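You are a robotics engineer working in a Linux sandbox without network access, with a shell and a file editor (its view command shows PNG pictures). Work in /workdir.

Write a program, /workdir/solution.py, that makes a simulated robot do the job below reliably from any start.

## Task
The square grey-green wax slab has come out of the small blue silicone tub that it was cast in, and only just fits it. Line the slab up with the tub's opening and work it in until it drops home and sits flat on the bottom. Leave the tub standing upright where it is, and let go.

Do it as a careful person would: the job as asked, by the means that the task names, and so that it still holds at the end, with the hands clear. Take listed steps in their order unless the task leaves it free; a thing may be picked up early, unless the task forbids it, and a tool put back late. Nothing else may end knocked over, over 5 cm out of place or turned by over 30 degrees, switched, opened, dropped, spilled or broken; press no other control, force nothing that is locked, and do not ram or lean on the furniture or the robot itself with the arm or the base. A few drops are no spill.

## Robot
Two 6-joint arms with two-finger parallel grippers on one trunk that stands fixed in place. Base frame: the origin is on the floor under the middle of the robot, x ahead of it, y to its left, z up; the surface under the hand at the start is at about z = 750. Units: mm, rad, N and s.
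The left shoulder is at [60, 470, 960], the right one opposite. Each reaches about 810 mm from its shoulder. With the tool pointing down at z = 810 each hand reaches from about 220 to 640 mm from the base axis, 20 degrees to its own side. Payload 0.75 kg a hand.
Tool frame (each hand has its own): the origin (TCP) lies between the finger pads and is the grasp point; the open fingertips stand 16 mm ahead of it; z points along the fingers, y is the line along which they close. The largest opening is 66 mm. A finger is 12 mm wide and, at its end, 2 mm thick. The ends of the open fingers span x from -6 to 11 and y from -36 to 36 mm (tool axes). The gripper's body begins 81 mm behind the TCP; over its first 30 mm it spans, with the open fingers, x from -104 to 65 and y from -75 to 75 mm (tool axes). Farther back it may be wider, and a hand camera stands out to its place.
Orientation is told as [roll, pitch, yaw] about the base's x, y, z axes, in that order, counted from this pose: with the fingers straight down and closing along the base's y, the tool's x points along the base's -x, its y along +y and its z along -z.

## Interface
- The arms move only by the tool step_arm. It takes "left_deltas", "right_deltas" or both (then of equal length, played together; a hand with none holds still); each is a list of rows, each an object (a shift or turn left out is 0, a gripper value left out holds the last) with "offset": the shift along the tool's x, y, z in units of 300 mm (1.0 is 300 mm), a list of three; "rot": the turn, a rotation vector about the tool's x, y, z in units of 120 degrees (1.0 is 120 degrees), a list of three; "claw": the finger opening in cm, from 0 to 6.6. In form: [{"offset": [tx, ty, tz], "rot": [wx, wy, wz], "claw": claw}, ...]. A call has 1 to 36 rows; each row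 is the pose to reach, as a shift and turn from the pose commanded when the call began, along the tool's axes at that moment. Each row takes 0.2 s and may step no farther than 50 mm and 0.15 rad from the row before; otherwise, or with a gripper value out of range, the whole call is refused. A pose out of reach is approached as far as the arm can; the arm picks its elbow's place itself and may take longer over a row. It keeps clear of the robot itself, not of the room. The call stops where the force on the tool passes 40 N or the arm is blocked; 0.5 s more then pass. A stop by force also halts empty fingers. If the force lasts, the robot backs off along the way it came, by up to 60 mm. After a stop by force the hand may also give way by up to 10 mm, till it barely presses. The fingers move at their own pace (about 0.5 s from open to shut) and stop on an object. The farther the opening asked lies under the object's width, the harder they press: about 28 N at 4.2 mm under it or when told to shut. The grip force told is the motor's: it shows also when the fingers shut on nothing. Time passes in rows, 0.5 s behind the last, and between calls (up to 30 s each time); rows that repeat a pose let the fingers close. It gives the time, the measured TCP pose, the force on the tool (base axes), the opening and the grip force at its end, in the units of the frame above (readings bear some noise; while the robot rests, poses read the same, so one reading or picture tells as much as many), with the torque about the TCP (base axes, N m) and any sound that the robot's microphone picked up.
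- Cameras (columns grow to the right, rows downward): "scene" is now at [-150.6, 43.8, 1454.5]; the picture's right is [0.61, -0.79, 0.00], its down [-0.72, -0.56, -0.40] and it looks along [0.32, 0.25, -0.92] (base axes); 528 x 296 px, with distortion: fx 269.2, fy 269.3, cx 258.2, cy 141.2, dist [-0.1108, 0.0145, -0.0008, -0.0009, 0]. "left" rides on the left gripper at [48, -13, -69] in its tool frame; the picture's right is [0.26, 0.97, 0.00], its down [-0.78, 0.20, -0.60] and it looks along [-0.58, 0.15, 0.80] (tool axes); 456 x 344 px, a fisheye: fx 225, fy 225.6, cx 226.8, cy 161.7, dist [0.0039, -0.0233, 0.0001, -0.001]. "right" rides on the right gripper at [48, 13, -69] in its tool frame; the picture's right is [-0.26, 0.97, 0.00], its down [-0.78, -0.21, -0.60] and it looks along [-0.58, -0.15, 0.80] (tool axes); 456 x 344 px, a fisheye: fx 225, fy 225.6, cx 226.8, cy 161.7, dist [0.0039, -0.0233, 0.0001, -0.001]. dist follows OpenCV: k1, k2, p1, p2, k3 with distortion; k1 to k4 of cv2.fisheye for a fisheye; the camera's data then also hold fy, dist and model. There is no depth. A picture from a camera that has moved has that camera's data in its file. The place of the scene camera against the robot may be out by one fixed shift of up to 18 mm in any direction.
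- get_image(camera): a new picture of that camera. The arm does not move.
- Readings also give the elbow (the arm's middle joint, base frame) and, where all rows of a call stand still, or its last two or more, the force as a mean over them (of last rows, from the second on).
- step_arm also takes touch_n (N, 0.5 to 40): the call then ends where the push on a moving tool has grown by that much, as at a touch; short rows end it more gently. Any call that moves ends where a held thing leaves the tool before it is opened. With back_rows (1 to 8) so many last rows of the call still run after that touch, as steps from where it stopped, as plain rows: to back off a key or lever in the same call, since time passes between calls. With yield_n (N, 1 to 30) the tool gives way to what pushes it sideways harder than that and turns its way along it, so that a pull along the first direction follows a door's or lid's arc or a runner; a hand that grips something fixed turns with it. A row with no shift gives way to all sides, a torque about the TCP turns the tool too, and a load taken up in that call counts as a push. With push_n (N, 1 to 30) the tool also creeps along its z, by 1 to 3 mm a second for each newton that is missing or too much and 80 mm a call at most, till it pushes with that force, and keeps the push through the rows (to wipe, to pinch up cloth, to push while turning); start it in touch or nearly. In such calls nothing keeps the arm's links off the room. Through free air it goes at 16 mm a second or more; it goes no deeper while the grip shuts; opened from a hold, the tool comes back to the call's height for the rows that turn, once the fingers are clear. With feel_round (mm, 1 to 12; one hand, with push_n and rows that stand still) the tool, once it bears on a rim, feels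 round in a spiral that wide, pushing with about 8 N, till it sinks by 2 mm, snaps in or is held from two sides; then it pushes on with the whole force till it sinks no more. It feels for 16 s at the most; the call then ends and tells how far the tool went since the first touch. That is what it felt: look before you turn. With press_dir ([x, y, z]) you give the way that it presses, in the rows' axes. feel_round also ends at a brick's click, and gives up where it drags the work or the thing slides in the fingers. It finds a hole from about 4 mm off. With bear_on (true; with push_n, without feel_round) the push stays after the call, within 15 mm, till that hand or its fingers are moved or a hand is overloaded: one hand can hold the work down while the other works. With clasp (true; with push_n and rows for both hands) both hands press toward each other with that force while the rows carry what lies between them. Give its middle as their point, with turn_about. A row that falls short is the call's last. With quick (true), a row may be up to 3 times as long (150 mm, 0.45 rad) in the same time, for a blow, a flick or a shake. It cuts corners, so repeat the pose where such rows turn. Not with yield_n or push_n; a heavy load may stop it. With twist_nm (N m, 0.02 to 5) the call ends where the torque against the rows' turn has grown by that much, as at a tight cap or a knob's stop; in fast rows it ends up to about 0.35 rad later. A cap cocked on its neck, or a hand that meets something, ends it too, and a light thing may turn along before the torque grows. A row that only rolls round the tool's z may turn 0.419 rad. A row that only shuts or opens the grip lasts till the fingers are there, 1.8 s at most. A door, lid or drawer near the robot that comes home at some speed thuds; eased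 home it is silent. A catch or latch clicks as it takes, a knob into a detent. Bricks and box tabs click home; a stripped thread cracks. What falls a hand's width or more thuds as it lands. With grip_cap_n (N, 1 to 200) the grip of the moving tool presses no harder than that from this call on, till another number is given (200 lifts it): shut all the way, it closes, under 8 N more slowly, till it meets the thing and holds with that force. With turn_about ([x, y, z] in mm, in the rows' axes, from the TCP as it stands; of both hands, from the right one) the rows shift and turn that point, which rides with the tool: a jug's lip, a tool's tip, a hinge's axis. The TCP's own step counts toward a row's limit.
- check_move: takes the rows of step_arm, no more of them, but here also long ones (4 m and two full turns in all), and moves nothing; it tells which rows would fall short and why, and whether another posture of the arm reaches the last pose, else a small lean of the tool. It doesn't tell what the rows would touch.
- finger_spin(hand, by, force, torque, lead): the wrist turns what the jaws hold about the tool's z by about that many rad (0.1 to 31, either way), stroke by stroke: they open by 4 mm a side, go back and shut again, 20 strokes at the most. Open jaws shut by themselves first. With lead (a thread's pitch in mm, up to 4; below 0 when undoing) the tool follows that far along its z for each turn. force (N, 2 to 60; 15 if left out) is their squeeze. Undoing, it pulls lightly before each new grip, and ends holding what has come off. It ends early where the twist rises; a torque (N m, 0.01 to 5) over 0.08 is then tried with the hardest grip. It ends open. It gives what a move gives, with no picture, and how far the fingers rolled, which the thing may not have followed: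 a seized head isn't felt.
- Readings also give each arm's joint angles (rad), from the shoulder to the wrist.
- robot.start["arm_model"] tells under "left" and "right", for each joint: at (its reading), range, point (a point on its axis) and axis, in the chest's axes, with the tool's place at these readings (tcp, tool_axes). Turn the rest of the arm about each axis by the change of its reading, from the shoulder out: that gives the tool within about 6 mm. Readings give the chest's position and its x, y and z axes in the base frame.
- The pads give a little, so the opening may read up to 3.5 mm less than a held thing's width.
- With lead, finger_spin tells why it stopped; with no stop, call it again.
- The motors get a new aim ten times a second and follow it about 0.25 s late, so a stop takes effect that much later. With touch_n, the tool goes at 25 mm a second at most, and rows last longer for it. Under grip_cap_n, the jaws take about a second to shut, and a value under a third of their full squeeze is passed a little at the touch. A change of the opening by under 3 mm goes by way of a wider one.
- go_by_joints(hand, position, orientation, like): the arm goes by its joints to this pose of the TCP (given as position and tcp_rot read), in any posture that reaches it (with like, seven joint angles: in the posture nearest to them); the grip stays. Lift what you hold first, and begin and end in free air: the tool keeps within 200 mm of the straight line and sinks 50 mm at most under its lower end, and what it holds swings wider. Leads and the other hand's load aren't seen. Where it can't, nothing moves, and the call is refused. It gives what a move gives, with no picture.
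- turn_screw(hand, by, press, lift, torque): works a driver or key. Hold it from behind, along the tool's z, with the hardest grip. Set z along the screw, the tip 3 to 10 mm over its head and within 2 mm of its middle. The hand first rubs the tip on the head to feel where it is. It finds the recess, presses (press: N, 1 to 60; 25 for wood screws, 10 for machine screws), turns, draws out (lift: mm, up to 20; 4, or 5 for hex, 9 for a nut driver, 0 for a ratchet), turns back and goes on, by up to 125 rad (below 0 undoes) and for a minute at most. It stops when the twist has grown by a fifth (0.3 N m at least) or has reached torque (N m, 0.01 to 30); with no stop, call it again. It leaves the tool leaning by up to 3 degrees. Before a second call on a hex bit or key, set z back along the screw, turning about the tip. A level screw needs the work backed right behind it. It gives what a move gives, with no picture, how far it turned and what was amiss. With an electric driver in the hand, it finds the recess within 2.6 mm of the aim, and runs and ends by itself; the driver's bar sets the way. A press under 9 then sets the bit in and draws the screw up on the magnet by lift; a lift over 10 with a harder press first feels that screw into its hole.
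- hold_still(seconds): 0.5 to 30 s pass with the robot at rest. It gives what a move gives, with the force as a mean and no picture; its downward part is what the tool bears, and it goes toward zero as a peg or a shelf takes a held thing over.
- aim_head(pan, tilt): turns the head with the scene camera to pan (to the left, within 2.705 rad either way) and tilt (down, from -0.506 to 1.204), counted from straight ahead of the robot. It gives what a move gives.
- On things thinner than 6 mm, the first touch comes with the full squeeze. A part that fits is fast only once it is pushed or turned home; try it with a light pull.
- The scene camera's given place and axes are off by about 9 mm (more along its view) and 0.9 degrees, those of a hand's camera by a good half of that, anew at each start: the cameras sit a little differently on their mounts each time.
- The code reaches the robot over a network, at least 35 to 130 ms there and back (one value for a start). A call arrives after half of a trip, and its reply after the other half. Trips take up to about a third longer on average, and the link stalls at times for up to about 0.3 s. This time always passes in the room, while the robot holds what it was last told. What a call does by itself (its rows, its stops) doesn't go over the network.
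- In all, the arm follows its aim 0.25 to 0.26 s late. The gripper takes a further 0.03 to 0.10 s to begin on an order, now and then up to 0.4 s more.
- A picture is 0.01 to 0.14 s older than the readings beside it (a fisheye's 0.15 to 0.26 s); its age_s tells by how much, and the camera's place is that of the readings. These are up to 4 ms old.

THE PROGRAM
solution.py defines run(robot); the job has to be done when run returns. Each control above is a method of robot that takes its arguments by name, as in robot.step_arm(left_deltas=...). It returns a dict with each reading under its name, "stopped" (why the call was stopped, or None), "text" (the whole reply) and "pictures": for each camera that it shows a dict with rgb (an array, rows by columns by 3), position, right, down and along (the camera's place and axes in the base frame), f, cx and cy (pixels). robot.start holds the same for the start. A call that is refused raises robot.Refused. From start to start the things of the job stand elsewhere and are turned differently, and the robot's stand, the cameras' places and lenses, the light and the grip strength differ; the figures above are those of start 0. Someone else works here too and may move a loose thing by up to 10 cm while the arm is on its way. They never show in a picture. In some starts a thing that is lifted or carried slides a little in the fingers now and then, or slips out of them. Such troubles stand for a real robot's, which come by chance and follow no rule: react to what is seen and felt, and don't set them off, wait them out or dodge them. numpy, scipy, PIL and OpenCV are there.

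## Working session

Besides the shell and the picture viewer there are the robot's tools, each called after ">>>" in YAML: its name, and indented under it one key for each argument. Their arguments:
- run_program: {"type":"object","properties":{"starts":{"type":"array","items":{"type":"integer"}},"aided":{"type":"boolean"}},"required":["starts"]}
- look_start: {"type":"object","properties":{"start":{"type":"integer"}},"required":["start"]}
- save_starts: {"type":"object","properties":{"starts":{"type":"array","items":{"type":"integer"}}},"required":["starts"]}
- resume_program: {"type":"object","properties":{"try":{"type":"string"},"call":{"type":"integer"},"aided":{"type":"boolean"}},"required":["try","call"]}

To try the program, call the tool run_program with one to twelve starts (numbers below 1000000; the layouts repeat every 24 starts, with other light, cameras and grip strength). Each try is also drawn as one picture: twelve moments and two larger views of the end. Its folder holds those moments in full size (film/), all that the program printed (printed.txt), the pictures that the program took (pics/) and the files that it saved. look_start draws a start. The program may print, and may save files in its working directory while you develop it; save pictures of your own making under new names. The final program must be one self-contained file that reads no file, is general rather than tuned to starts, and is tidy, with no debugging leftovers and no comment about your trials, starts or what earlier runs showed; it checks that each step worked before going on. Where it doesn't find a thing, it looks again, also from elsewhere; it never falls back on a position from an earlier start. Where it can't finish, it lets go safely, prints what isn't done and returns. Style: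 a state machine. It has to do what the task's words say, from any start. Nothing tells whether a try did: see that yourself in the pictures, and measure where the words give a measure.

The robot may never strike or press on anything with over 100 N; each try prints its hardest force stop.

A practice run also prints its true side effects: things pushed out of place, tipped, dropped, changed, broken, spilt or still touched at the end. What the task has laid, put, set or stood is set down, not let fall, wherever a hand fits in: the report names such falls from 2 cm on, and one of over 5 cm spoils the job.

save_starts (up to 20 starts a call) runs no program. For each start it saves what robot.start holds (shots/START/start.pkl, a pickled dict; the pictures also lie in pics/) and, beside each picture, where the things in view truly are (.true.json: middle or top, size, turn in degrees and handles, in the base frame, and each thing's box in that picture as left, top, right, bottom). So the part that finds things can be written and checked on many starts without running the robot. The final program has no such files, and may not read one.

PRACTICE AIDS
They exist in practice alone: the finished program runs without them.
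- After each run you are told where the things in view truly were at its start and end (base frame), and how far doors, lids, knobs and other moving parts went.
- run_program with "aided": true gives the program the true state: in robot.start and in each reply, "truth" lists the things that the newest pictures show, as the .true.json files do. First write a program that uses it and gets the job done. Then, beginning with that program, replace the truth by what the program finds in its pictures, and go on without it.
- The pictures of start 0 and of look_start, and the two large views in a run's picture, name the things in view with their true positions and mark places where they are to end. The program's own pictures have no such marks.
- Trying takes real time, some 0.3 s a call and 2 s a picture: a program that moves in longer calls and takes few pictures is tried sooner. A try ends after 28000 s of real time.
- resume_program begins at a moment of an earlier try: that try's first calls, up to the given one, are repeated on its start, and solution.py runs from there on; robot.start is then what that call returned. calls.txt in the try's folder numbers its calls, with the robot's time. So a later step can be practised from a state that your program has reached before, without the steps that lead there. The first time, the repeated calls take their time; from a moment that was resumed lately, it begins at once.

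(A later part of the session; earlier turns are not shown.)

```bash
cd /workdir; cat build.sh; wc -l src/*; cat src/y_prov.py; cat src/z_dev.py
```

```text
cd /workdir; cat src/a_vision.py src/b_arm.py src/c_plan.py src/d_job.py > solution.py; for f in "$@"; do cat src/$f.py >> solution.py; done; python3 -c "import solution"
  361 src/a_vision.py
  195 src/b_arm.py
  159 src/c_plan.py
  467 src/d_job.py
   34 src/y_prov.py
   54 src/z_dev.py
 1270 total


# ======== development only: staged mishaps, chosen by the start number
import os as _os, re as _re
_m=_re.search(r'start(\d+)',_os.getcwd()); _S=int(_m.group(1)) if _m else 0
_DROPS={0:(0,9,0),1:(10,0,0),2:(-10,0,0),3:(0,-20,10),4:(0,0,45),5:(1,1,17),6:(0,42,0),7:(-42,0,10),8:(14,14,0),9:(30,-30,20),10:(0,32,5),11:(42,0,0),12:(0,0,11),13:(-20,5,30),14:(0,55,30),15:(6,-6,5),16:(0,9,0),17:(-9,0,3),18:(0,-42,0)}
_done=[]
_ft=Job.find_tub
def find_tub(self):
    k=_S//2400-100
    if k in _DROPS and not _done:
        _done.append(1); a,b,y=_DROPS[k]
        self.hand.level=self.tub_level[self.hand]; self.tub_leg=self.leg
        self.carry(self.over_tub(OVER_RIM),55); self.look_past_slab()
        p=self.over_tub(OVER_RIM-3,a,b); self.carry(Pose(turn(np.radians(y)*UP)@p.rot,p.pos),35)
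        self.hand.set_gap(FULL_GAP); self.hand.go(self.hand.pose.raised(14)); self.hand.set_gap(GRIP_GAP); self.check_hold()
    if k in (20,21,22,23) and not _done:
        _done.append(1); d=np.array({20:(0,95,0),21:(-70,-60,0),22:(60,-70,0),23:(30,25,0)}[k],float)
        t=self.known[TUB]; self.known[TUB]=Pose.level(t.pos+d,t.yaw+0.4); self.in_scene[TUB]=self.in_scene[TUB].shifted(d)
    return _ft(self)
Job.find_tub=find_tub
_fs=Job.find_slab
def find_slab(self):
    k=_S//2400-100
    if k in (24,25,26) and not _done:
        _done.append(1); d=np.array({24:(0,95,0),25:(-70,60,0),26:(60,70,0)}[k],float)
        t=self.known[SLAB]; self.known[SLAB]=Pose.level(t.pos+d,t.yaw+0.4); self.in_scene[SLAB]=self.in_scene[SLAB].shifted(d)
    return _fs(self)
Job.find_slab=find_slab

_pot=plan_odd_take; _n=[]
def plan_odd_take(*a,**k):
    _n.append(1)
    return None if _S//2400-100 in(16,17) and len(_n)<2 else _pot(*a,**k)


# ======== development only
import pickle as _pk, traceback as _tb
_LOG=[]
_TXT=[]
_print=print
def trace(*a): _TXT.append(' '.join(map(str,a)))
def print(*a): _print(*a); trace('>>',*a)
def _f(p): return f"{np.round(p.pos,1)} yaw{np.degrees(p.yaw):.1f} lean{np.degrees(p.lean):.1f}"
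_fit=fit_shape
def fit_shape(view,pal,shape,guess,a,b):
    r=_fit(view,pal,shape,guess,a,b); trace(f"      fit {shape.name} share {r.share:.2f} {_f(r.pose)}")
    _LOG.append(('fit',_N[0],shape.name,tuple(view.pose),tuple(guess),a,b,tuple(r.pose),r.share,pal.grey)); return r
_N=[0]
class _Spy:
    def __init__(s,r): s.r=r; s.start=r.start; s.Refused=r.Refused
    def __getattr__(s,n):
        def call(**k):
            o=getattr(s.r,n)(**k); _N[0]+=1
            if n=='get_image':
                T=o.get('truth') or []; T=T['things'] if isinstance(T,dict) else T
                trace(f"    #{_N[0]} pic {k['camera']}",*[f"{t['name'][-4:]} {t['centre']} y{t['yaw']} t{t['tilt']}" for t in T if t['name'] in('grey-green wax slab','blue silicone tub')])
                _LOG.append(('pic',_N[0],k['camera'],o['pictures'][k['camera']],T))
            elif o.get('stopped'): trace(f"    #{_N[0]} STOP",o['stopped'])
            if 'heard' in o.get('text','') or 'sound' in o.get('text',''): trace('    SOUND',[l for l in o['text'].split('\n') if 'heard' in l or 'sound' in l])
            return o
        return call
_move=Hand.move
def _mv(self,target,speed=70.0,**k):
    q0=self.joints; lr,lf=self.sag-self.FRICTION,self.sag+self.FRICTION
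    r=_move(self,target,speed,**k); p=self.pose
    q1=self.joints; qw=self.linkage.inverse(Pose(self.level.T@target.rot,target.pos),q1); qa=self.linkage.inverse(self.aim,q1)
    _LOG.append(('move',_N[0],self.side,q0,qw,qa,q1,lr,lf,r,p.pos-target.pos))
    trace(f"    #{_N[0]} t{self.reading['clock']} move {self.side} {np.round(target.pos)} err {np.round(p.pos-target.pos,1)} {np.round(np.degrees(turn_vector(p.rot@target.rot.T)),1)} F{self.reading[self.side+'_ft_force']} gap{self.gap}")
    return r
Hand.move=_mv
_sink=Hand.sink
def _sk(self,d):
    p=self.pose.pos; n=_N[0]; _sink(self,d); trace(f"    #{_N[0]} sink {d:.1f} went {np.round(self.pose.pos-p,1)} in {_N[0]-n} gap{self.gap} sq{self.squeeze}")
Hand.sink=_sk
def _wrap(n):
    f=getattr(Job,n)
    def g(self):
        trace('==',n,*([f'{self.leg.hand.side} pitch{np.degrees(-np.arcsin(self.leg.grip.rot[2,0])):.0f} relay={self.leg.stopover is not None}'] if self.leg else []), *([f'held {_f(Pose(FINGERS_DOWN,np.zeros(3))@self.held)}'] if self.held else [])); return f(self)
    g.__name__=n; setattr(Job,n,g)
for _n in 'survey plan size_up_tub find_slab take lift set_down find_tub line_up work_in inspect recover finish give_up release return_to_tub press free_slab'.split():
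    if hasattr(Job,_n): _wrap(_n)
def run(robot):
    np.set_printoptions(suppress=True,linewidth=200)
    try: Job(_Spy(robot)).run()
    except Exception: print(_tb.format_exc())
    open('dev.txt','w').write('\n'.join(_TXT)+'\n')
    _pk.dump(_LOG,open('log.pkl','wb'))
```

```bash
cd /workdir; cat src/d_job.py
```

```text
# ---------------------------------------------------------------- the job

HELD_GAPS = (49.0, 58.0)
GRIP_GAP = 44.0
RELEASE_GAP = 59.5
TIPS_OVER_RIM = 2.3
TRAVEL_Z = 885.0
SEAT = TUB_FLOOR + SLAB.height - TUB.height
OVER_RIM = CARRY_HEIGHT - TUB.height


def better(*fits):
    return max(fits, key=lambda fit: fit.share)


def sight(view, shape, expected, lean_doubt=0.08, height_doubt=12.0):
    """Finds a thing in a hand's picture, first near where it is expected. Gives its pose, or None."""
    chart = Map(view, expected.pos, 150)

    def fits():
        yield fit_shape(view, chart.palette, shape, expected, lean_doubt, height_doubt)
        score, place, scale = chart.match(shape, hidden=SLAB if shape is TUB else None)
        if score > 0.2:
            eye = view.pose.pos
            place = facing(Pose(place.rot, eye + (place.pos - eye) / scale), expected.yaw)
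            yield fit_shape(view, chart.palette, shape, place, max(lean_doubt, 0.03), 8.0)
        for reach in (6, 12):
            for angle in np.arange(0, 2 * np.pi, 6 / reach):
                near = expected.shifted(turn(angle * UP) @ [reach, 0, 0])
                yield fit_shape(view, chart.palette, shape, near, lean_doubt, height_doubt)

    best = Fit(None, 0.52)
    for fit in fits():
        best = better(best, fit)
        if best.share > 0.88:
            break
    return best.pose


def sight_fallen(view, tub):
    """The best fit for a slab that may lie in, on, against or beside the tub, at any slant."""
    chart = Map(view, tub.pos, 150)
    best = fit_shape(view, chart.palette, SLAB, tub.raised(SEAT), 0.08, 6.0)
    score, blob, _ = chart.match(SLAB)
    if best.share > 0.88 or score < 0.2:
        return best
    lies = [(blob.rot, -18), (blob.rot, -14), (blob.rot, 9)]
    for rot in (blob.rot, tub.rot, tub.rot @ turn(QUARTER / 2 * UP)):
        for way in np.arange(8) * QUARTER / 2:
            axis = turn(way * UP)[:, 0]
            lies += [(rot @ turn(0.45 * axis), 0), (rot @ turn(0.85 * axis), -4)]
    ray = view.pose.pos - blob.pos
    for rot, height in lies:
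        top = blob.pos + ray * height / ray[2] + rot[:, 2] * SLAB.height / 2
        best = better(best, fit_shape(view, chart.palette, SLAB, Pose(rot, top), 0.25, 12.0))
    return better(best, fit_shape(view, chart.palette, SLAB, best.pose, 0.25, 12.0))


def mismatch(a, b):
    """How far two squares are out of line: sideways in mm, and turned in degrees."""
    return flat_distance(a, b), abs(np.degrees(wrap_quarter(a.yaw - b.yaw)))


class Job:
    """The state machine. Each state is a method that gives the next state, or raises a Setback."""
    MOST_SETBACKS = 10
    MOST_STATES = 120

    def __init__(self, robot):
        self.robot = robot
        self.hands = (Hand(robot, "left"), Hand(robot, "right"))
        self.hand = None
        self.leg = None
        self.tub_leg = None
        self.tub_level = {}
        self.held = None
        self.known = {}
        self.in_scene = {}
        self.scene_bias = np.zeros(3)
        self.farthest = 0.0

    def run(self):
        state, setbacks = self.survey, 0
        for _ in range(self.MOST_STATES):
            try:
                state = state()
            except (Setback, self.robot.Refused) as trouble:
                print(f"{state.__name__}: {trouble}")
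                state, setbacks = self.recover, setbacks + 1
            if state is None:
                return
            if setbacks > self.MOST_SETBACKS:
                break
        self.give_up()

    # ---- looking

    def glance(self, *shapes):
        """Looks with the scene camera and notes what has moved. Gives the shapes that it saw."""
        view = View(self.robot.get_image(camera="scene")["pictures"]["scene"])
        seen = []
        for shape in shapes:
            chart = Map(view, np.array([400, 0, TABLE_Z + shape.height]), 400)
            score, place, _ = chart.match(shape, hidden=SLAB if shape is TUB else None)
            trace(f"glance {shape.name} {score:.2f} {place.pos.round()}")
            if score > 0.64:
                seen.append(shape)
                before, self.in_scene[shape] = self.in_scene.get(shape), place
                if before is None or flat_distance(before, place) > 8 or mismatch(before, place)[1] > 12:
                    self.known[shape] = place.shifted(self.scene_bias)
        return seen

    def measure(self, view, shape):
        """Sights a thing that rests level, and levels the hand by it."""
        seen = sight(view, shape, self.known[shape])
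        if seen is None or seen.lean > 0.17:
            return False
        levelling = self.hand.level_by(seen)
        view.pose = levelling @ view.pose
        self.known[shape] = levelling @ seen
        return True

    def refine(self, view, shape):
        """Sights a level thing again, trusting its known height and the hand's level."""
        seen = sight(view, shape, self.known[shape], 0.015, 2.5)
        if seen is not None:
            self.known[shape] = Pose.level(seen.pos, seen.yaw)
        return seen is not None

    def follow(self, view, shape):
        """Sights a thing again that need not be level."""
        seen = sight(view, shape, self.known[shape], 0.1, 8.0)
        self.known[shape] = seen or self.known[shape]
        return seen is not None

    def check_hold(self):
        if not HELD_GAPS[0] < self.hand.gap < HELD_GAPS[1] or self.hand.squeeze < 3:
            self.held = None
            raise Setback("the slab is not between the fingers")

    def look_past_slab(self):
        """Sees how the slab is held, and where the tub is from what shows of it. Tells whether it saw both."""
        view = self.hand.look()
        slab = sight(view, SLAB, self.hand.pose @ self.held, 0.06, 3.5)
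        if slab is not None:
            self.held = self.hand.pose.inverse() @ slab
        view.cover((self.hand.pose @ self.held).apply(slab_body()))
        return self.refine(view, TUB) and slab is not None

    def find(self, shape, yaw):
        """Brings the empty hand's camera over a thing, trying one lookout after another."""
        self.use(self.leg.hand)
        hand = self.hand
        for distance, behind in ((125, 35), (190, 40), (150, 100), (110, 5), (80, 0)):
            lookout = backed(facing(self.known[shape], yaw) @ self.leg.grip, distance, behind)
            if within_reach(hand, lookout):
                self.travel(hand, lookout)
                if self.measure(hand.look(), shape) and hand.mount_found:
                    break
                self.glance(SLAB, TUB)
        else:
            raise Setback(f"the {shape.name} is not in the hand camera's sight")
        if not self.scene_bias.any() and flat_distance(self.known[shape], self.in_scene[shape]) < 55:
            self.scene_bias = (self.known[shape].pos - self.in_scene[shape].pos) * [1, 1, 0]
            other = TUB if shape is SLAB else SLAB
            self.known[other] = self.known[other].shifted(self.scene_bias)

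    def tangled(self):
        return flat_distance(self.known[SLAB], self.known[TUB]) < 95

    def plan_holds(self):
        """Plans anew from what is known now. Tells whether hand and goal stay the same."""
        leg = plan_leg(self.hands, self.known[SLAB], self.known[TUB], favoured=self.hand)
        same = leg and leg.hand is self.hand and bool(leg.stopover) == bool(self.leg.stopover)
        self.leg = leg if same else self.leg
        return same

    # ---- moving

    @staticmethod
    def travel(hand, target):
        """Goes with an empty hand, by way of a height that clears everything on the table."""
        if hand.pose.pos[2] < TRAVEL_Z - 10:
            hand.go(backed(hand.pose, TRAVEL_Z - hand.pose.pos[2]))
        hand.go(target, speed=110)

    def park(self, hand, spread=0.72):
        home = Pose(FINGERS_DOWN, np.array([300.0, spread * hand.linkage.shoulder[1], 950.0]))
        if separation(hand.pose, home)[0] > 40:
            self.travel(hand, home)

    def use(self, hand):
        self.park(self.hands[hand is self.hands[0]])
        self.hand = hand
        if hand.gap < FULL_GAP - 1.5:
            hand.set_gap(FULL_GAP)

    def carry(self, slab, speed):
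        """Takes the held slab to this pose."""
        self.hand.go(slab @ self.held.inverse(), speed, self.check_hold)

    def over_tub(self, height, ahead=0.0, aside=0.0):
        """The slab's pose with its bottom this far above the tub's rim."""
        tub = facing(self.known[TUB], self.leg.put_yaw)
        return tub.shifted(tub.rot @ [ahead, aside, SLAB.height + height])

    def tips_over_rim(self):
        return self.hand.pose.apply(HAND_HULL)[:, 2].min() - self.known[TUB].pos[2]

    def misalignment(self):
        """Looks again, and sums up in one figure (about mm) how far the held slab is out of line with the tub."""
        before = self.known[TUB]
        if not self.look_past_slab() or flat_distance(self.known[TUB], before) > 25:
            raise Setback("lost sight of the slab or the tub")
        slab = self.hand.pose @ self.held
        off, turned = mismatch(slab, self.known[TUB])
        trace(f"insert: {off:.1f} mm off, tips {self.tips_over_rim():.1f}, turned {turned:.1f}, leaning {np.degrees(slab.lean):.1f}")
        return max(off, 0.8 * turned, 0.6 * np.degrees(slab.lean))

    def hover_over_tub(self, distance, behind=0.0):
        """Brings the empty hand over the tub as it would stand to put the slab in, and takes a picture."""
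        tub = facing(self.known[TUB], self.tub_leg.put_yaw)
        self.hand.go(backed(tub @ self.tub_leg.grip, distance, behind), speed=50)
        return self.hand.look()

    # ---- states

    def survey(self):
        """Finds both things with the scene camera, clearing its view and turning it if need be.

        A slab that has fallen on the tub hides it in part, and calls for a close look.
        """
        for spread, pan in ((None, 0.0), (0.72, 0.0), (1.0, 0.35), (1.0, -0.35)):
            for hand in self.hands if spread else ():
                self.park(hand, spread)
            self.robot.aim_head(pan=pan, tilt=1.0)
            seen = self.glance(SLAB, TUB)
            if self.tub_leg and (SLAB in seen or spread):
                if SLAB not in seen or self.tangled():
                    return self.return_to_tub
            if SLAB in seen and TUB in self.known:
                self.farthest = self.farthest or max(thing.pos[0] for thing in self.known.values()) - 15
                return self.plan
        raise Setback("the slab and the tub are not both in sight")

    def plan(self):
        self.leg = plan_leg(self.hands, self.known[SLAB], self.known[TUB], favoured=self.hand)
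        if self.leg is None:
            if self.tangled():
                return self.free_slab
            raise Setback("the slab or the tub is out of reach")
        return self.find_slab if self.leg.stopover or self.leg.hand in self.tub_level else self.size_up_tub

    def size_up_tub(self):
        """While the whole tub can be seen, learns how the hand must be read to be level there."""
        self.find(TUB, self.leg.put_yaw)
        if not self.plan_holds():
            return self.plan
        self.tub_leg = self.leg
        if not self.measure(self.hover_over_tub(50), TUB):
            raise Setback("lost sight of the tub")
        self.tub_level[self.hand] = self.hand.level
        return self.find_slab

    def find_slab(self):
        self.find(SLAB, self.leg.take_yaw)
        return self.take if self.plan_holds() else self.plan

    def take(self):
        """Brings the fingers down beside the slab in stages, with a look at each, and grips."""
        hand, grip, yaw = self.hand, self.leg.grip, self.leg.take_yaw
        distance = 65
        for _ in range(10):
            slab = facing(self.known[SLAB], yaw)
            hand.go(backed(slab @ grip, distance or 3), speed=50)
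            if not distance:
                hand.sink(hand.pose.pos[2] - (slab @ grip).pos[2])
            locate = self.follow if self.leg.perched else self.measure if distance > 50 else self.refine
            if not locate(hand.look(), SLAB):
                raise Setback("lost sight of the slab")
            if flat_distance(self.known[SLAB], slab) > 25:
                raise Setback("the slab has been moved")
            slab = facing(self.known[SLAB], yaw)
            error = slab.inverse() @ backed(hand.pose, -distance) @ grip.inverse()
            along, across, high = error.pos
            off = max(0.7 * abs(along), abs(across), 0.8 * np.degrees(abs(error.yaw)))
            trace(f"take: {distance} mm short, {error.pos.round(1)} off, turned {np.degrees(error.yaw):.1f}")
            if distance > 50:
                distance = 24 if off < 12 else distance
            elif distance:
                distance = 0 if off < 2.5 else distance
            elif off > 4.2 or not -3.2 < high < 2.0:
                distance = 24
            else:
                self.held = hand.pose.inverse() @ slab
                hand.set_gap(GRIP_GAP)
                self.check_hold()
                return self.lift
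        raise Setback("the fingers don't come into line with the slab")

    def lift(self):
        """Lifts the slab just enough to clear the tub, so that it can never fall far."""
        self.carry((self.hand.pose @ self.held).raised(self.leg.rise), speed=45)
        return self.set_down if self.leg.stopover else self.find_tub

    def set_down(self):
        """Lays the slab on the table at the leg's stopover."""
        hand, spot = self.hand, facing(self.leg.stopover, self.leg.put_yaw)
        self.carry(spot.raised(CARRY_HEIGHT), speed=55)
        self.look_past_slab()
        if flat_distance(spot, self.known[TUB]) < CLEAR_OF_TUB - 25:
            raise Setback("the tub is in the way")
        self.carry(spot.raised(12), speed=40)
        hand.move(spot.raised(-10) @ self.held.inverse(), speed=15, touch_n=6)
        self.known[SLAB], self.held = Pose.level(spot.pos, spot.yaw), None
        hand.set_gap(FULL_GAP)
        hand.go(backed(hand.pose, 70))
        if not self.measure(hand.look(), SLAB):
            raise Setback("the slab isn't where it was laid")
        return self.plan

    def find_tub(self):
        """Carries the slab over the tub, and looks about if the tub is no longer there."""
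        self.hand.level = self.tub_level[self.hand]
        self.tub_leg = self.leg
        for ahead, aside in ((3, 0), (-80, 0), (10, 70), (10, -70), (-130, 0)):
            lookout = self.over_tub(OVER_RIM, ahead, aside)
            if within_reach(self.hand, lookout @ self.held.inverse()):
                self.carry(lookout, speed=55)
                if self.look_past_slab():
                    return self.line_up
                self.glance(TUB)
        raise Setback("the tub is not in the hand camera's sight")

    def line_up(self):
        """Brings the slab level, square and centred just over the opening."""
        hand = self.hand
        if not within_reach(hand, self.over_tub(OVER_RIM) @ self.held.inverse()):
            raise Setback(f"the tub is out of the {hand.side} hand's reach")
        off = max(mismatch(hand.pose @ self.held, self.known[TUB]))
        for _ in range(8):
            near = off < 8
            self.carry(self.over_tub(5.0 if near else OVER_RIM), speed=35)
            off = self.misalignment()
            if near and off < 2.2:
                return self.work_in
        raise Setback("the slab doesn't come into line with the tub")

    def work_in(self):
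        """Lowers the slab into the opening till the fingertips are almost on the rim."""
        hand = self.hand
        if self.tips_over_rim() > TIPS_OVER_RIM + 6:
            below_tips = self.held.inverse().apply(HAND_HULL)[:, 2].min() + SLAB.height
            self.carry(self.over_tub(TIPS_OVER_RIM + 4 - below_tips), speed=30)
        for _ in range(3):
            hand.sink(self.tips_over_rim() - TIPS_OVER_RIM)
            self.check_hold()
            if self.misalignment() > 3.5 or self.tips_over_rim() < 0.3:
                break
            if self.tips_over_rim() < TIPS_OVER_RIM + 2:
                return self.release
        return self.line_up

    def release(self):
        """Opens just enough for the slab to drop home. Fingertips caught in the opening are drawn in again."""
        hand = self.hand
        hand.set_gap(RELEASE_GAP)
        if hand.gap < RELEASE_GAP - 1.5:
            hand.set_gap(GRIP_GAP)
            self.check_hold()
            return self.line_up
        self.held = None
        hand.go(hand.pose.raised(25), speed=35)
        return self.inspect

    def return_to_tub(self):
        self.use(self.tub_leg.hand)
        self.hand.level = self.tub_level.get(self.hand, self.hand.level)
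        self.travel(self.hand, backed(facing(self.known[TUB], self.tub_leg.put_yaw) @ self.tub_leg.grip, 125))
        return self.inspect

    def inspect(self):
        """Looks at the tub. The job is done only if the slab lies level in it, as deep as the bottom lets it."""
        self.use(self.hand)
        for distance, behind, least_share in ((65, 0, 0.78), (110, 35, 0.72), (95, -20, 0.6)):
            view = self.hover_over_tub(distance, behind)
            slab, share = sight_fallen(view, self.known[TUB])
            if share > least_share:
                view.cover(slab.apply(ring_points(*SLAB.rings[0])[0]))
                if self.refine(view, TUB):
                    break
        else:
            raise Setback("the slab and the tub can't both be made out")
        tub, self.known[SLAB] = self.known[TUB], slab
        depth, off = slab.pos[2] - tub.pos[2], flat_distance(slab, tub)
        trace(f"inspect: depth {depth:.1f} off {off:.1f} lean {np.degrees(slab.lean):.1f} turned {mismatch(slab, tub)[1]:.1f}")
        if off < 4 and depth < SEAT + 2 and slab.lean < 0.1:
            return self.finish
        if off > 45 and depth < 0 and slab.lean < 0.15:
            self.known[SLAB] = Pose.level(slab.pos, slab.yaw)
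            return self.plan
        return self.free_slab

    def free_slab(self):
        """Takes a slab that is perched on the tub back to the table, or else presses it in."""
        slab, tub = self.known[SLAB], self.known[TUB]
        leg = plan_odd_take(self.hands, slab, tub, favoured=self.hand)
        if leg is not None:
            self.leg = plan_put_down(leg, slab, tub, self.farthest)
            self.use(leg.hand)
            self.travel(leg.hand, backed(facing(slab, leg.take_yaw) @ leg.grip, 80))
            return self.take
        if flat_distance(slab, tub) < 20:
            return self.press
        raise Setback("the slab can't be gripped where it lies")

    def press(self):
        """Presses lightly with the shut fingers on the high side of a slab that sticks in the opening."""
        hand, slab = self.hand, self.known[SLAB]
        tub = facing(self.known[TUB], self.tub_leg.put_yaw)
        uphill = -slab.rot[:, 2] * [1, 1, 0]
        spot = tub.pos + 16 * uphill / max(np.linalg.norm(uphill), 0.05)
        tool = backed(Pose(tub.rot @ self.tub_leg.grip.rot, spot), TIP_AHEAD)
        hand.set_gap(0.0)
        hand.go(tool.raised(slab.apply(slab_body())[:, 2].max() - spot[2] + 10), speed=40)
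        hand.move(tool.raised(SEAT - 3), speed=15, touch_n=10)
        hand.go(tool.raised(40), speed=40)
        return self.inspect

    def recover(self):
        """After a setback: a held slab is laid down in a free spot, and all is looked at afresh."""
        hand = self.hand
        if self.held is not None:
            self.check_hold()
            slab = hand.pose @ self.held
            clear = self.known[TUB].pos[2] + OVER_RIM + SLAB.height
            self.carry(slab.raised(max(clear - slab.pos[2], 0)), speed=35)
            self.leg = plan_put_down(self.leg, slab, self.known[TUB], self.farthest)
            return self.set_down
        if hand is not None:
            hand.go(hand.pose.raised(np.clip(TRAVEL_Z - hand.pose.pos[2], 0, 50)), speed=40)
            self.park(hand)
        return self.survey

    def finish(self):
        self.park(self.hand)
        print("Done: the slab sits flat on the bottom of the upright tub, and the hands are clear.")

    def give_up(self):
        """Lowers a held slab onto whatever is under it, lets go and draws back."""
        hand = self.hand
        try:
            if self.held is not None:
                hand.move(hand.pose.raised(-CARRY_HEIGHT - 12), speed=20, touch_n=6)
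                hand.set_gap(RELEASE_GAP)
            if hand is not None:
                hand.go(hand.pose.raised(40), speed=40)
                self.park(hand)
        except (Setback, self.robot.Refused) as trouble:
            print(f"give_up: {trouble}")
        print("Not done: the slab has not been seen to sit on the bottom of the tub.")


def run(robot):
    Job(robot).run()
```

```bash
cd /workdir; cat src/a_vision.py
```

```text
"""Puts the square wax slab back into its silicone tub.

The scene camera only says roughly where the things are. Everything fine is
measured by the working hand's own camera against its own fingertips, because
the arm's readings are off by millimetres and degrees. Units: mm and rad.
"""
from typing import NamedTuple

import cv2
import numpy as np
from scipy.ndimage import gaussian_filter1d, map_coordinates
from scipy.optimize import least_squares
from scipy.spatial.transform import Rotation

TABLE_Z = 750.0
UP = np.array([0.0, 0.0, 1.0])
QUARTER = np.pi / 2
FULL_GAP = 66.0
TIP_AHEAD = 16.0


class Shape(NamedTuple):
    """A thing's top face: rounded squares (half width, corner radius), outermost first.

    Where the thin side of a flange shows, its lower edge may be taken for the outline.
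    """
    name: str
    height: float
    rings: tuple
    flange: float = 0.0


SLAB = Shape("slab", 19.0, ((27.9, 11.5),))
TUB = Shape("tub", 28.0, ((37.15, 18.6), (30.25, 12.5)), flange=3.2)
TUB_FLOOR = 4.0


# ---------------------------------------------------------------- geometry

def turn(vector):
    return Rotation.from_rotvec(vector).as_matrix()


def turn_vector(matrix):
    return Rotation.from_matrix(matrix).as_rotvec()


def turn_upright(normal):
    """The least turn that makes this normal vertical."""
    axis = np.cross(normal, UP)
    sine = np.linalg.norm(axis)
    return turn(axis / max(sine, 1e-12) * np.arctan2(sine, normal[2]))


def wrap_quarter(angle):
    return (angle + QUARTER / 2) % QUARTER - QUARTER / 2


class Pose(NamedTuple):
    rot: np.ndarray
    pos: np.ndarray

    @staticmethod
    def level(pos, yaw=0.0):
        return Pose(turn(yaw * UP), np.array(pos, float))

    def __matmul__(self, other):
        return Pose(self.rot @ other.rot, self.pos + self.rot @ other.pos)

    def inverse(self):
        return Pose(self.rot.T, -self.rot.T @ self.pos)

    def apply(self, points):
        return points @ self.rot.T + self.pos

    def shifted(self, shift):
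        return Pose(self.rot, self.pos + shift)

    def raised(self, height):
        return self.shifted(height * UP)

    @property
    def yaw(self):
        flat = turn_upright(self.rot[:, 2]) @ self.rot
        return np.arctan2(flat[1, 0], flat[0, 0])

    @property
    def lean(self):
        return np.arccos(np.clip(self.rot[2, 2], -1, 1))


def flat_distance(a, b):
    return np.linalg.norm(a.pos[:2] - b.pos[:2])


def ring_distance(xy, half, radius):
    """Signed distance of points from a rounded square."""
    q = np.abs(xy) - (half - radius)
    return np.linalg.norm(np.maximum(q, 0), axis=-1) + np.minimum(q.max(-1), 0) - radius


def ring_points(half, radius, per_side=14, per_corner=7):
    """Points along a rounded square, with their outward normals."""
    along = ((np.arange(per_side) + 0.5) / per_side * 2 - 1) * (half - radius)
    arc = (np.arange(per_corner) + 0.5) / per_corner * QUARTER
    normals = np.r_[np.tile([1.0, 0, 0], (per_side, 1)), np.c_[np.cos(arc), np.sin(arc), 0 * arc]]
    centres = np.c_[np.full(len(normals), half - radius),
                    np.r_[along, np.full(per_corner, half - radius)], np.zeros(len(normals))]
    quarters = [turn(k * QUARTER * UP).T for k in range(4)]
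    return (np.concatenate([(centres + radius * normals) @ q for q in quarters]),
            np.concatenate([normals @ q for q in quarters]))


# ---------------------------------------------------------------- pictures

class View:
    """A picture with its lens and the camera's pose."""
    STEP = 0.25
    FISHEYE_RADIUS = 238

    def __init__(self, picture, pose=None):
        self.rgb = picture["rgb"].astype(np.float32)
        self.focal = np.array([picture["f"], picture.get("fy", picture["f"])])
        self.centre = np.array([picture["cx"], picture["cy"]])
        self.dist = np.array(picture.get("dist", np.zeros(5)), float)
        self.fisheye = picture.get("model") == "fisheye"
        axes = np.c_[picture["right"], picture["down"], picture["along"]]
        self.pose = pose or Pose(turn(turn_vector(axes)), np.array(picture["position"], float))
        self.open = np.zeros(self.rgb.shape[:2], np.uint8)
        self.open[3:-3, 3:-3] = 1
        if self.fisheye:
            self.open &= cv2.circle(0 * self.open, self.centre.astype(int), self.FISHEYE_RADIUS, 1, -1)

    def project(self, points):
        local = (points - self.pose.pos) @ self.pose.rot
        radius = np.hypot(local[..., 0], local[..., 1]) + 1e-9
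        angle = np.minimum(np.arctan2(radius, local[..., 2]), 1.3 if self.fisheye else 1.0)
        if self.fisheye:
            bent = angle * np.polyval(np.r_[self.dist[::-1], 1], angle ** 2)
        else:
            bent = np.tan(angle) * np.polyval([*self.dist[[4, 1, 0]], 1], np.tan(angle) ** 2)
        return local[..., :2] * (bent / radius)[..., None] * self.focal + self.centre

    def rays(self, pixels):
        """Sight lines through pixels of a fisheye picture."""
        flat = ((pixels - self.centre) / self.focal).reshape(-1, 1, 2)
        flat = cv2.fisheye.undistortPoints(flat, np.eye(3), self.dist).reshape(-1, 2)
        return np.c_[flat, np.ones(len(flat))] @ self.pose.rot.T

    def cover(self, points):
        """Leaves out what lies behind the body that these points span."""
        cv2.fillConvexPoly(self.open, cv2.convexHull(self.project(points).round().astype(np.int32)), 0)

    def shows(self, pixels):
        return map_coordinates(self.open, [pixels[..., 1], pixels[..., 0]], order=0) > 0

    def colours(self, pixels):
        where = [pixels[..., 1], pixels[..., 0]]
        return np.stack([map_coordinates(self.rgb[..., c], where, order=1, mode="nearest")
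                         for c in range(3)], -1)

    def edges(self, points, tangents, outward, reach, rate):
        """Searches across a model outline for the best-rated colour step.

        rate(step, inside, outside) rates each place. Gives the pixels found,
        the outline's normals in the picture, and which finds count.
        """
        pixels = self.project(points)
        along = self.project(points + 0.2 * tangents) - pixels
        along /= np.linalg.norm(along, axis=1, keepdims=True) + 1e-12
        across = along[:, ::-1] * [1, -1]
        across *= np.sign(((self.project(points + outward) - pixels) * across).sum(1))[:, None]
        margin = int(3 / self.STEP)
        offsets = np.arange(-reach - 3, reach + 3.01, self.STEP)
        line = pixels[:, None] + offsets[:, None] * across[:, None]
        profile = np.mean([self.colours(line + k * along[:, None]) for k in (-1, 0, 1)], 0)
        step = -gaussian_filter1d(profile, 3, axis=1, order=1)[:, margin:-margin] / self.STEP
        rating = rate(step, profile[:, :-2 * margin], profile[:, 2 * margin:])
        rows = np.arange(len(points))
        best = rating.argmax(1)
        middle = np.clip(best, 1, rating.shape[1] - 2)
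        before, peak, after = (rating[rows, middle + k] for k in (-1, 0, 1))
        fine = np.clip(0.5 * (before - after) / (before - 2 * peak + after - 1e-9), -1, 1)
        found = pixels + (offsets[margin + middle] + fine * self.STEP)[:, None] * across
        good = (best == middle) & (peak > 2) & (np.minimum(before, after) > 0) & self.shows(found)
        return found, across, good


class Palette:
    """Tells the things' colours by their tint against the table's grey."""

    def __init__(self, colours):
        top, low = colours.max(-1), colours.min(-1)
        plain = colours[(low > 0.72 * top) & (low > 95) & (top < 250)]
        self.grey = np.median(plain, 0) if len(plain) > 50 else np.full(3, 170.0)

    def tints(self, colours):
        """Green over blue, green over red, and brightness, all as logarithms."""
        log = np.log((colours + 1) / (self.grey + 1))
        return log[..., 1] - log[..., 2], log[..., 1] - log[..., 0], log.max(-1)

    def dark(self, colours):
        return self.tints(colours)[2] < -0.8

    def likeness(self, shape, colours):
        over_blue, over_red, light = self.tints(colours)
        if shape is TUB:
            least = np.interp(colours[..., 2], [225, 248], [0.42, 0.12])
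            return np.clip((over_red - over_blue - least) / 0.1, 0, 1) * (over_red > 0.08) \
                * (over_blue < 0.1) * (light > -0.85)
        glare = (colours[..., 1] > 250) & (colours[..., 0] > 235)
        yellow = np.where(glare, 2 * (colours[..., 1] - colours[..., 2]) / 255, over_blue)
        return np.clip((yellow - 0.035) / 0.045, 0, 1) * (yellow < 0.3) \
            * (over_red > -0.06) * (over_red < 0.16) * (light > -0.4)


class Map:
    """A picture redrawn from above, on a level plane."""
    CELL = 2.0

    def __init__(self, view, middle, reach):
        steps = np.arange(-reach, reach + 1, self.CELL)
        x, y = np.meshgrid(steps, steps, indexing="ij")
        self.points = np.stack([x, y, 0 * x], -1) + middle
        pixels = view.project(self.points)
        self.colours = view.colours(pixels)
        self.shown = view.shows(pixels)
        self.palette = Palette(self.colours[self.shown])

    def match(self, shape, hidden=None):
        """The best place for the shape's outline, and how well it matches (up to 1)."""
        known = self.shown & ~self.palette.dark(self.colours)
        if hidden is not None:
            known &= self.palette.likeness(hidden, self.colours) < 0.5
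        votes = ((2 * self.palette.likeness(shape, self.colours) - 1) * known).astype(np.float32)
        half, radius = shape.rings[0]
        steps = self.CELL * np.arange(-32, 33)
        cells = np.stack(np.meshgrid(steps, steps, indexing="ij"), -1)
        best = (-1.0, None, 1.0)
        for scale in (0.86, 0.93, 1.0, 1.08, 1.16):
            for yaw in np.arange(0, QUARTER, QUARTER / 12):
                gap = ring_distance(cells @ turn(yaw * UP)[:2, :2] / scale, half, radius)
                inside, around = (gap < 0) & (gap > -14), (gap > 0) & (gap < 8)
                pattern = (inside / inside.sum() - around / around.sum()).astype(np.float32) / 2
                score = cv2.filter2D(votes, -1, pattern, borderType=cv2.BORDER_CONSTANT)
                cell = np.unravel_index(score.argmax(), score.shape)
                if score[cell] > best[0]:
                    best = (float(score[cell]), Pose.level(self.points[cell], yaw), scale)
        return best


class Fit(NamedTuple):
    pose: Pose
    share: float


def edge_rater(palette, shape, inner):
    """How a colour step counts as the shape's outer edge, or as the tub's inner one."""
    def rate(step, inside, outside):
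        if shape is SLAB:
            over_blue, _, light = palette.tints(inside)
            waxen = np.maximum(palette.likeness(SLAB, inside), np.clip(over_blue / 0.04, 0, 1) * (light > -1.1))
            plain_outside = 1 - palette.likeness(SLAB, outside) * (outside[..., 1] > 0.8 * inside[..., 1])
            strength = 0.4 * np.linalg.norm(step, axis=-1) + np.maximum(step[..., 1] - step[..., 2], 0)
            return strength * np.exp(-np.minimum(light, 0)) * waxen * (0.3 + 0.7 * plain_outside)
        blue_inside, blue_outside = (palette.likeness(TUB, side) > 0.5 for side in (inside, outside))
        if inner:
            return -step[..., :2].mean(-1) * blue_inside * blue_outside
        strength = step[..., 2] - step[..., 0] + 0.3 * np.abs(step[..., 1])
        return strength * blue_inside * (palette.likeness(SLAB, outside) < 0.5)
    return rate


def fit_shape(view, palette, shape, guess, lean_doubt, height_doubt):
    """Fits the top face's outlines in all six freedoms; the doubts weigh the guess.

    The share tells how much of the outline that is in sight has been matched.
    """
    def moved(x):
        return Pose(guess.rot @ turn(x[:3]), guess.pos + guess.rot @ x[3:])

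    def misfit(x, sights):
        eye = moved(x).inverse()
        origin = eye.apply(view.pose.pos)
        gaps = []
        for ring, rays in sights:
            rays = rays @ eye.rot.T
            top, low = (ring_distance(origin[:2] - rays[:, :2] * (origin[2] + depth) / rays[:, 2:], *ring)
                        for depth in (0.0, shape.flange * (ring is shape.rings[0])))
            gaps.append(np.where((low < top) & (low + top > 0), low, top))
        return np.concatenate(gaps)

    def cost(x, sights, tolerance):
        gaps = misfit(x, sights)
        robust = np.sign(gaps) * tolerance * np.sqrt(np.log1p((gaps / tolerance) ** 2))
        return np.r_[robust / 0.45, x / [lean_doubt, lean_doubt, 0.3, 10, 10, height_doubt]]

    x = np.zeros(6)
    for reach, tolerance in ((8, 1.5), (5, 0.8), (3, 0.4), (2, 0.3)):
        pose, sights, in_sight = moved(x), [], []
        for inner, ring in enumerate(shape.rings):
            points, normals = ring_points(*ring)
            found, _, good = view.edges(pose.apply(points), np.cross(UP, normals) @ pose.rot.T,
                                        0.2 * normals @ pose.rot.T, reach, edge_rater(palette, shape, inner))
            within = view.project(pose.apply(points - normals))
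            in_sight.extend(good | view.shows(within) & ~palette.dark(view.colours(within)))
            if good.any():
                sights.append((ring, view.rays(found[good])))
        if not sights:
            return Fit(guess, 0.0)
        x = least_squares(cost, x, args=(sights, tolerance), x_scale=[0.02] * 3 + [1] * 3).x
    matched = (np.abs(misfit(x, sights)) < 0.45).sum()
    return Fit(moved(x), matched / max(sum(in_sight), 0.28 * len(in_sight)))


def slab_body():
    """Points round the slab's top and bottom."""
    top = ring_points(*SLAB.rings[0], 2, 5)[0]
    return np.r_[1.02 * top, 0.93 * top - SLAB.height * UP]


def finger_outline():
    """Points, tangents and outward directions along the open fingers' ends, in the tool frame."""
    inner = FULL_GAP / 2
    lines = (([4.9, inner, TIP_AHEAD], [-1, 0, 0], [0, -0.7, 0.7], np.linspace(2.5, 7.3, 6)),
             ([-4.9, inner, TIP_AHEAD], [-0.347, 0.094, -1], [-0.7, -0.7, 0], np.linspace(3, 25, 10)),
             ([4.9, inner + 1.9, TIP_AHEAD], [0.204, 0.419, -1], [0.7, 0.7, 0], np.linspace(2, 18, 10)))
    rows = np.array([[np.add(start, np.multiply(t, way)), way, out]
                     for start, way, out, steps in lines for t in steps])
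    rows = np.concatenate([rows, rows * [1, -1, 1]])
    return rows[:, 0], rows[:, 1], rows[:, 2]


def find_mount(picture, stated):
    """The camera's true pose in the tool frame, from the open fingers; None if they aren't clear."""
    points, tangents, outward = finger_outline()
    view = View(picture, stated)
    light = cv2.GaussianBlur(np.log(np.clip(view.rgb.max(-1), 50, 140)), (0, 0), 1.5)
    steps = np.arange(-22, 23, 2.0)
    shifts = np.stack(np.meshgrid(steps, steps, steps), -1).reshape(-1, 1, 3)

    def brightness(side):
        pixels = view.project(points + 1.5 * side * outward - shifts)
        return map_coordinates(light, [pixels[..., 1], pixels[..., 0]], order=0, mode="nearest")

    x = np.r_[shifts[(brightness(1) - brightness(-1)).sum(1).argmax(), 0], np.zeros(3)]

    def mounted(x):
        return Pose(turn(x[3:]) @ stated.rot, stated.pos + x[:3])

    def misfit(x, found, across, good):
        view.pose = mounted(x)
        return np.r_[((view.project(points) - found) * across).sum(1)[good], x[3:] * 60]

    for reach in (7, 4, 2):
        view.pose = mounted(x)
        edges = view.edges(points, tangents, 0.2 * outward, reach,
                           lambda step, inside, outside: -step.mean(-1) - 3)
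        result = least_squares(misfit, x, args=edges, loss="cauchy", f_scale=reach / 5)
        x = result.x
    return mounted(x) if (np.abs(result.fun[:-3]) < 0.8).sum() > 0.7 * len(points) else None
```

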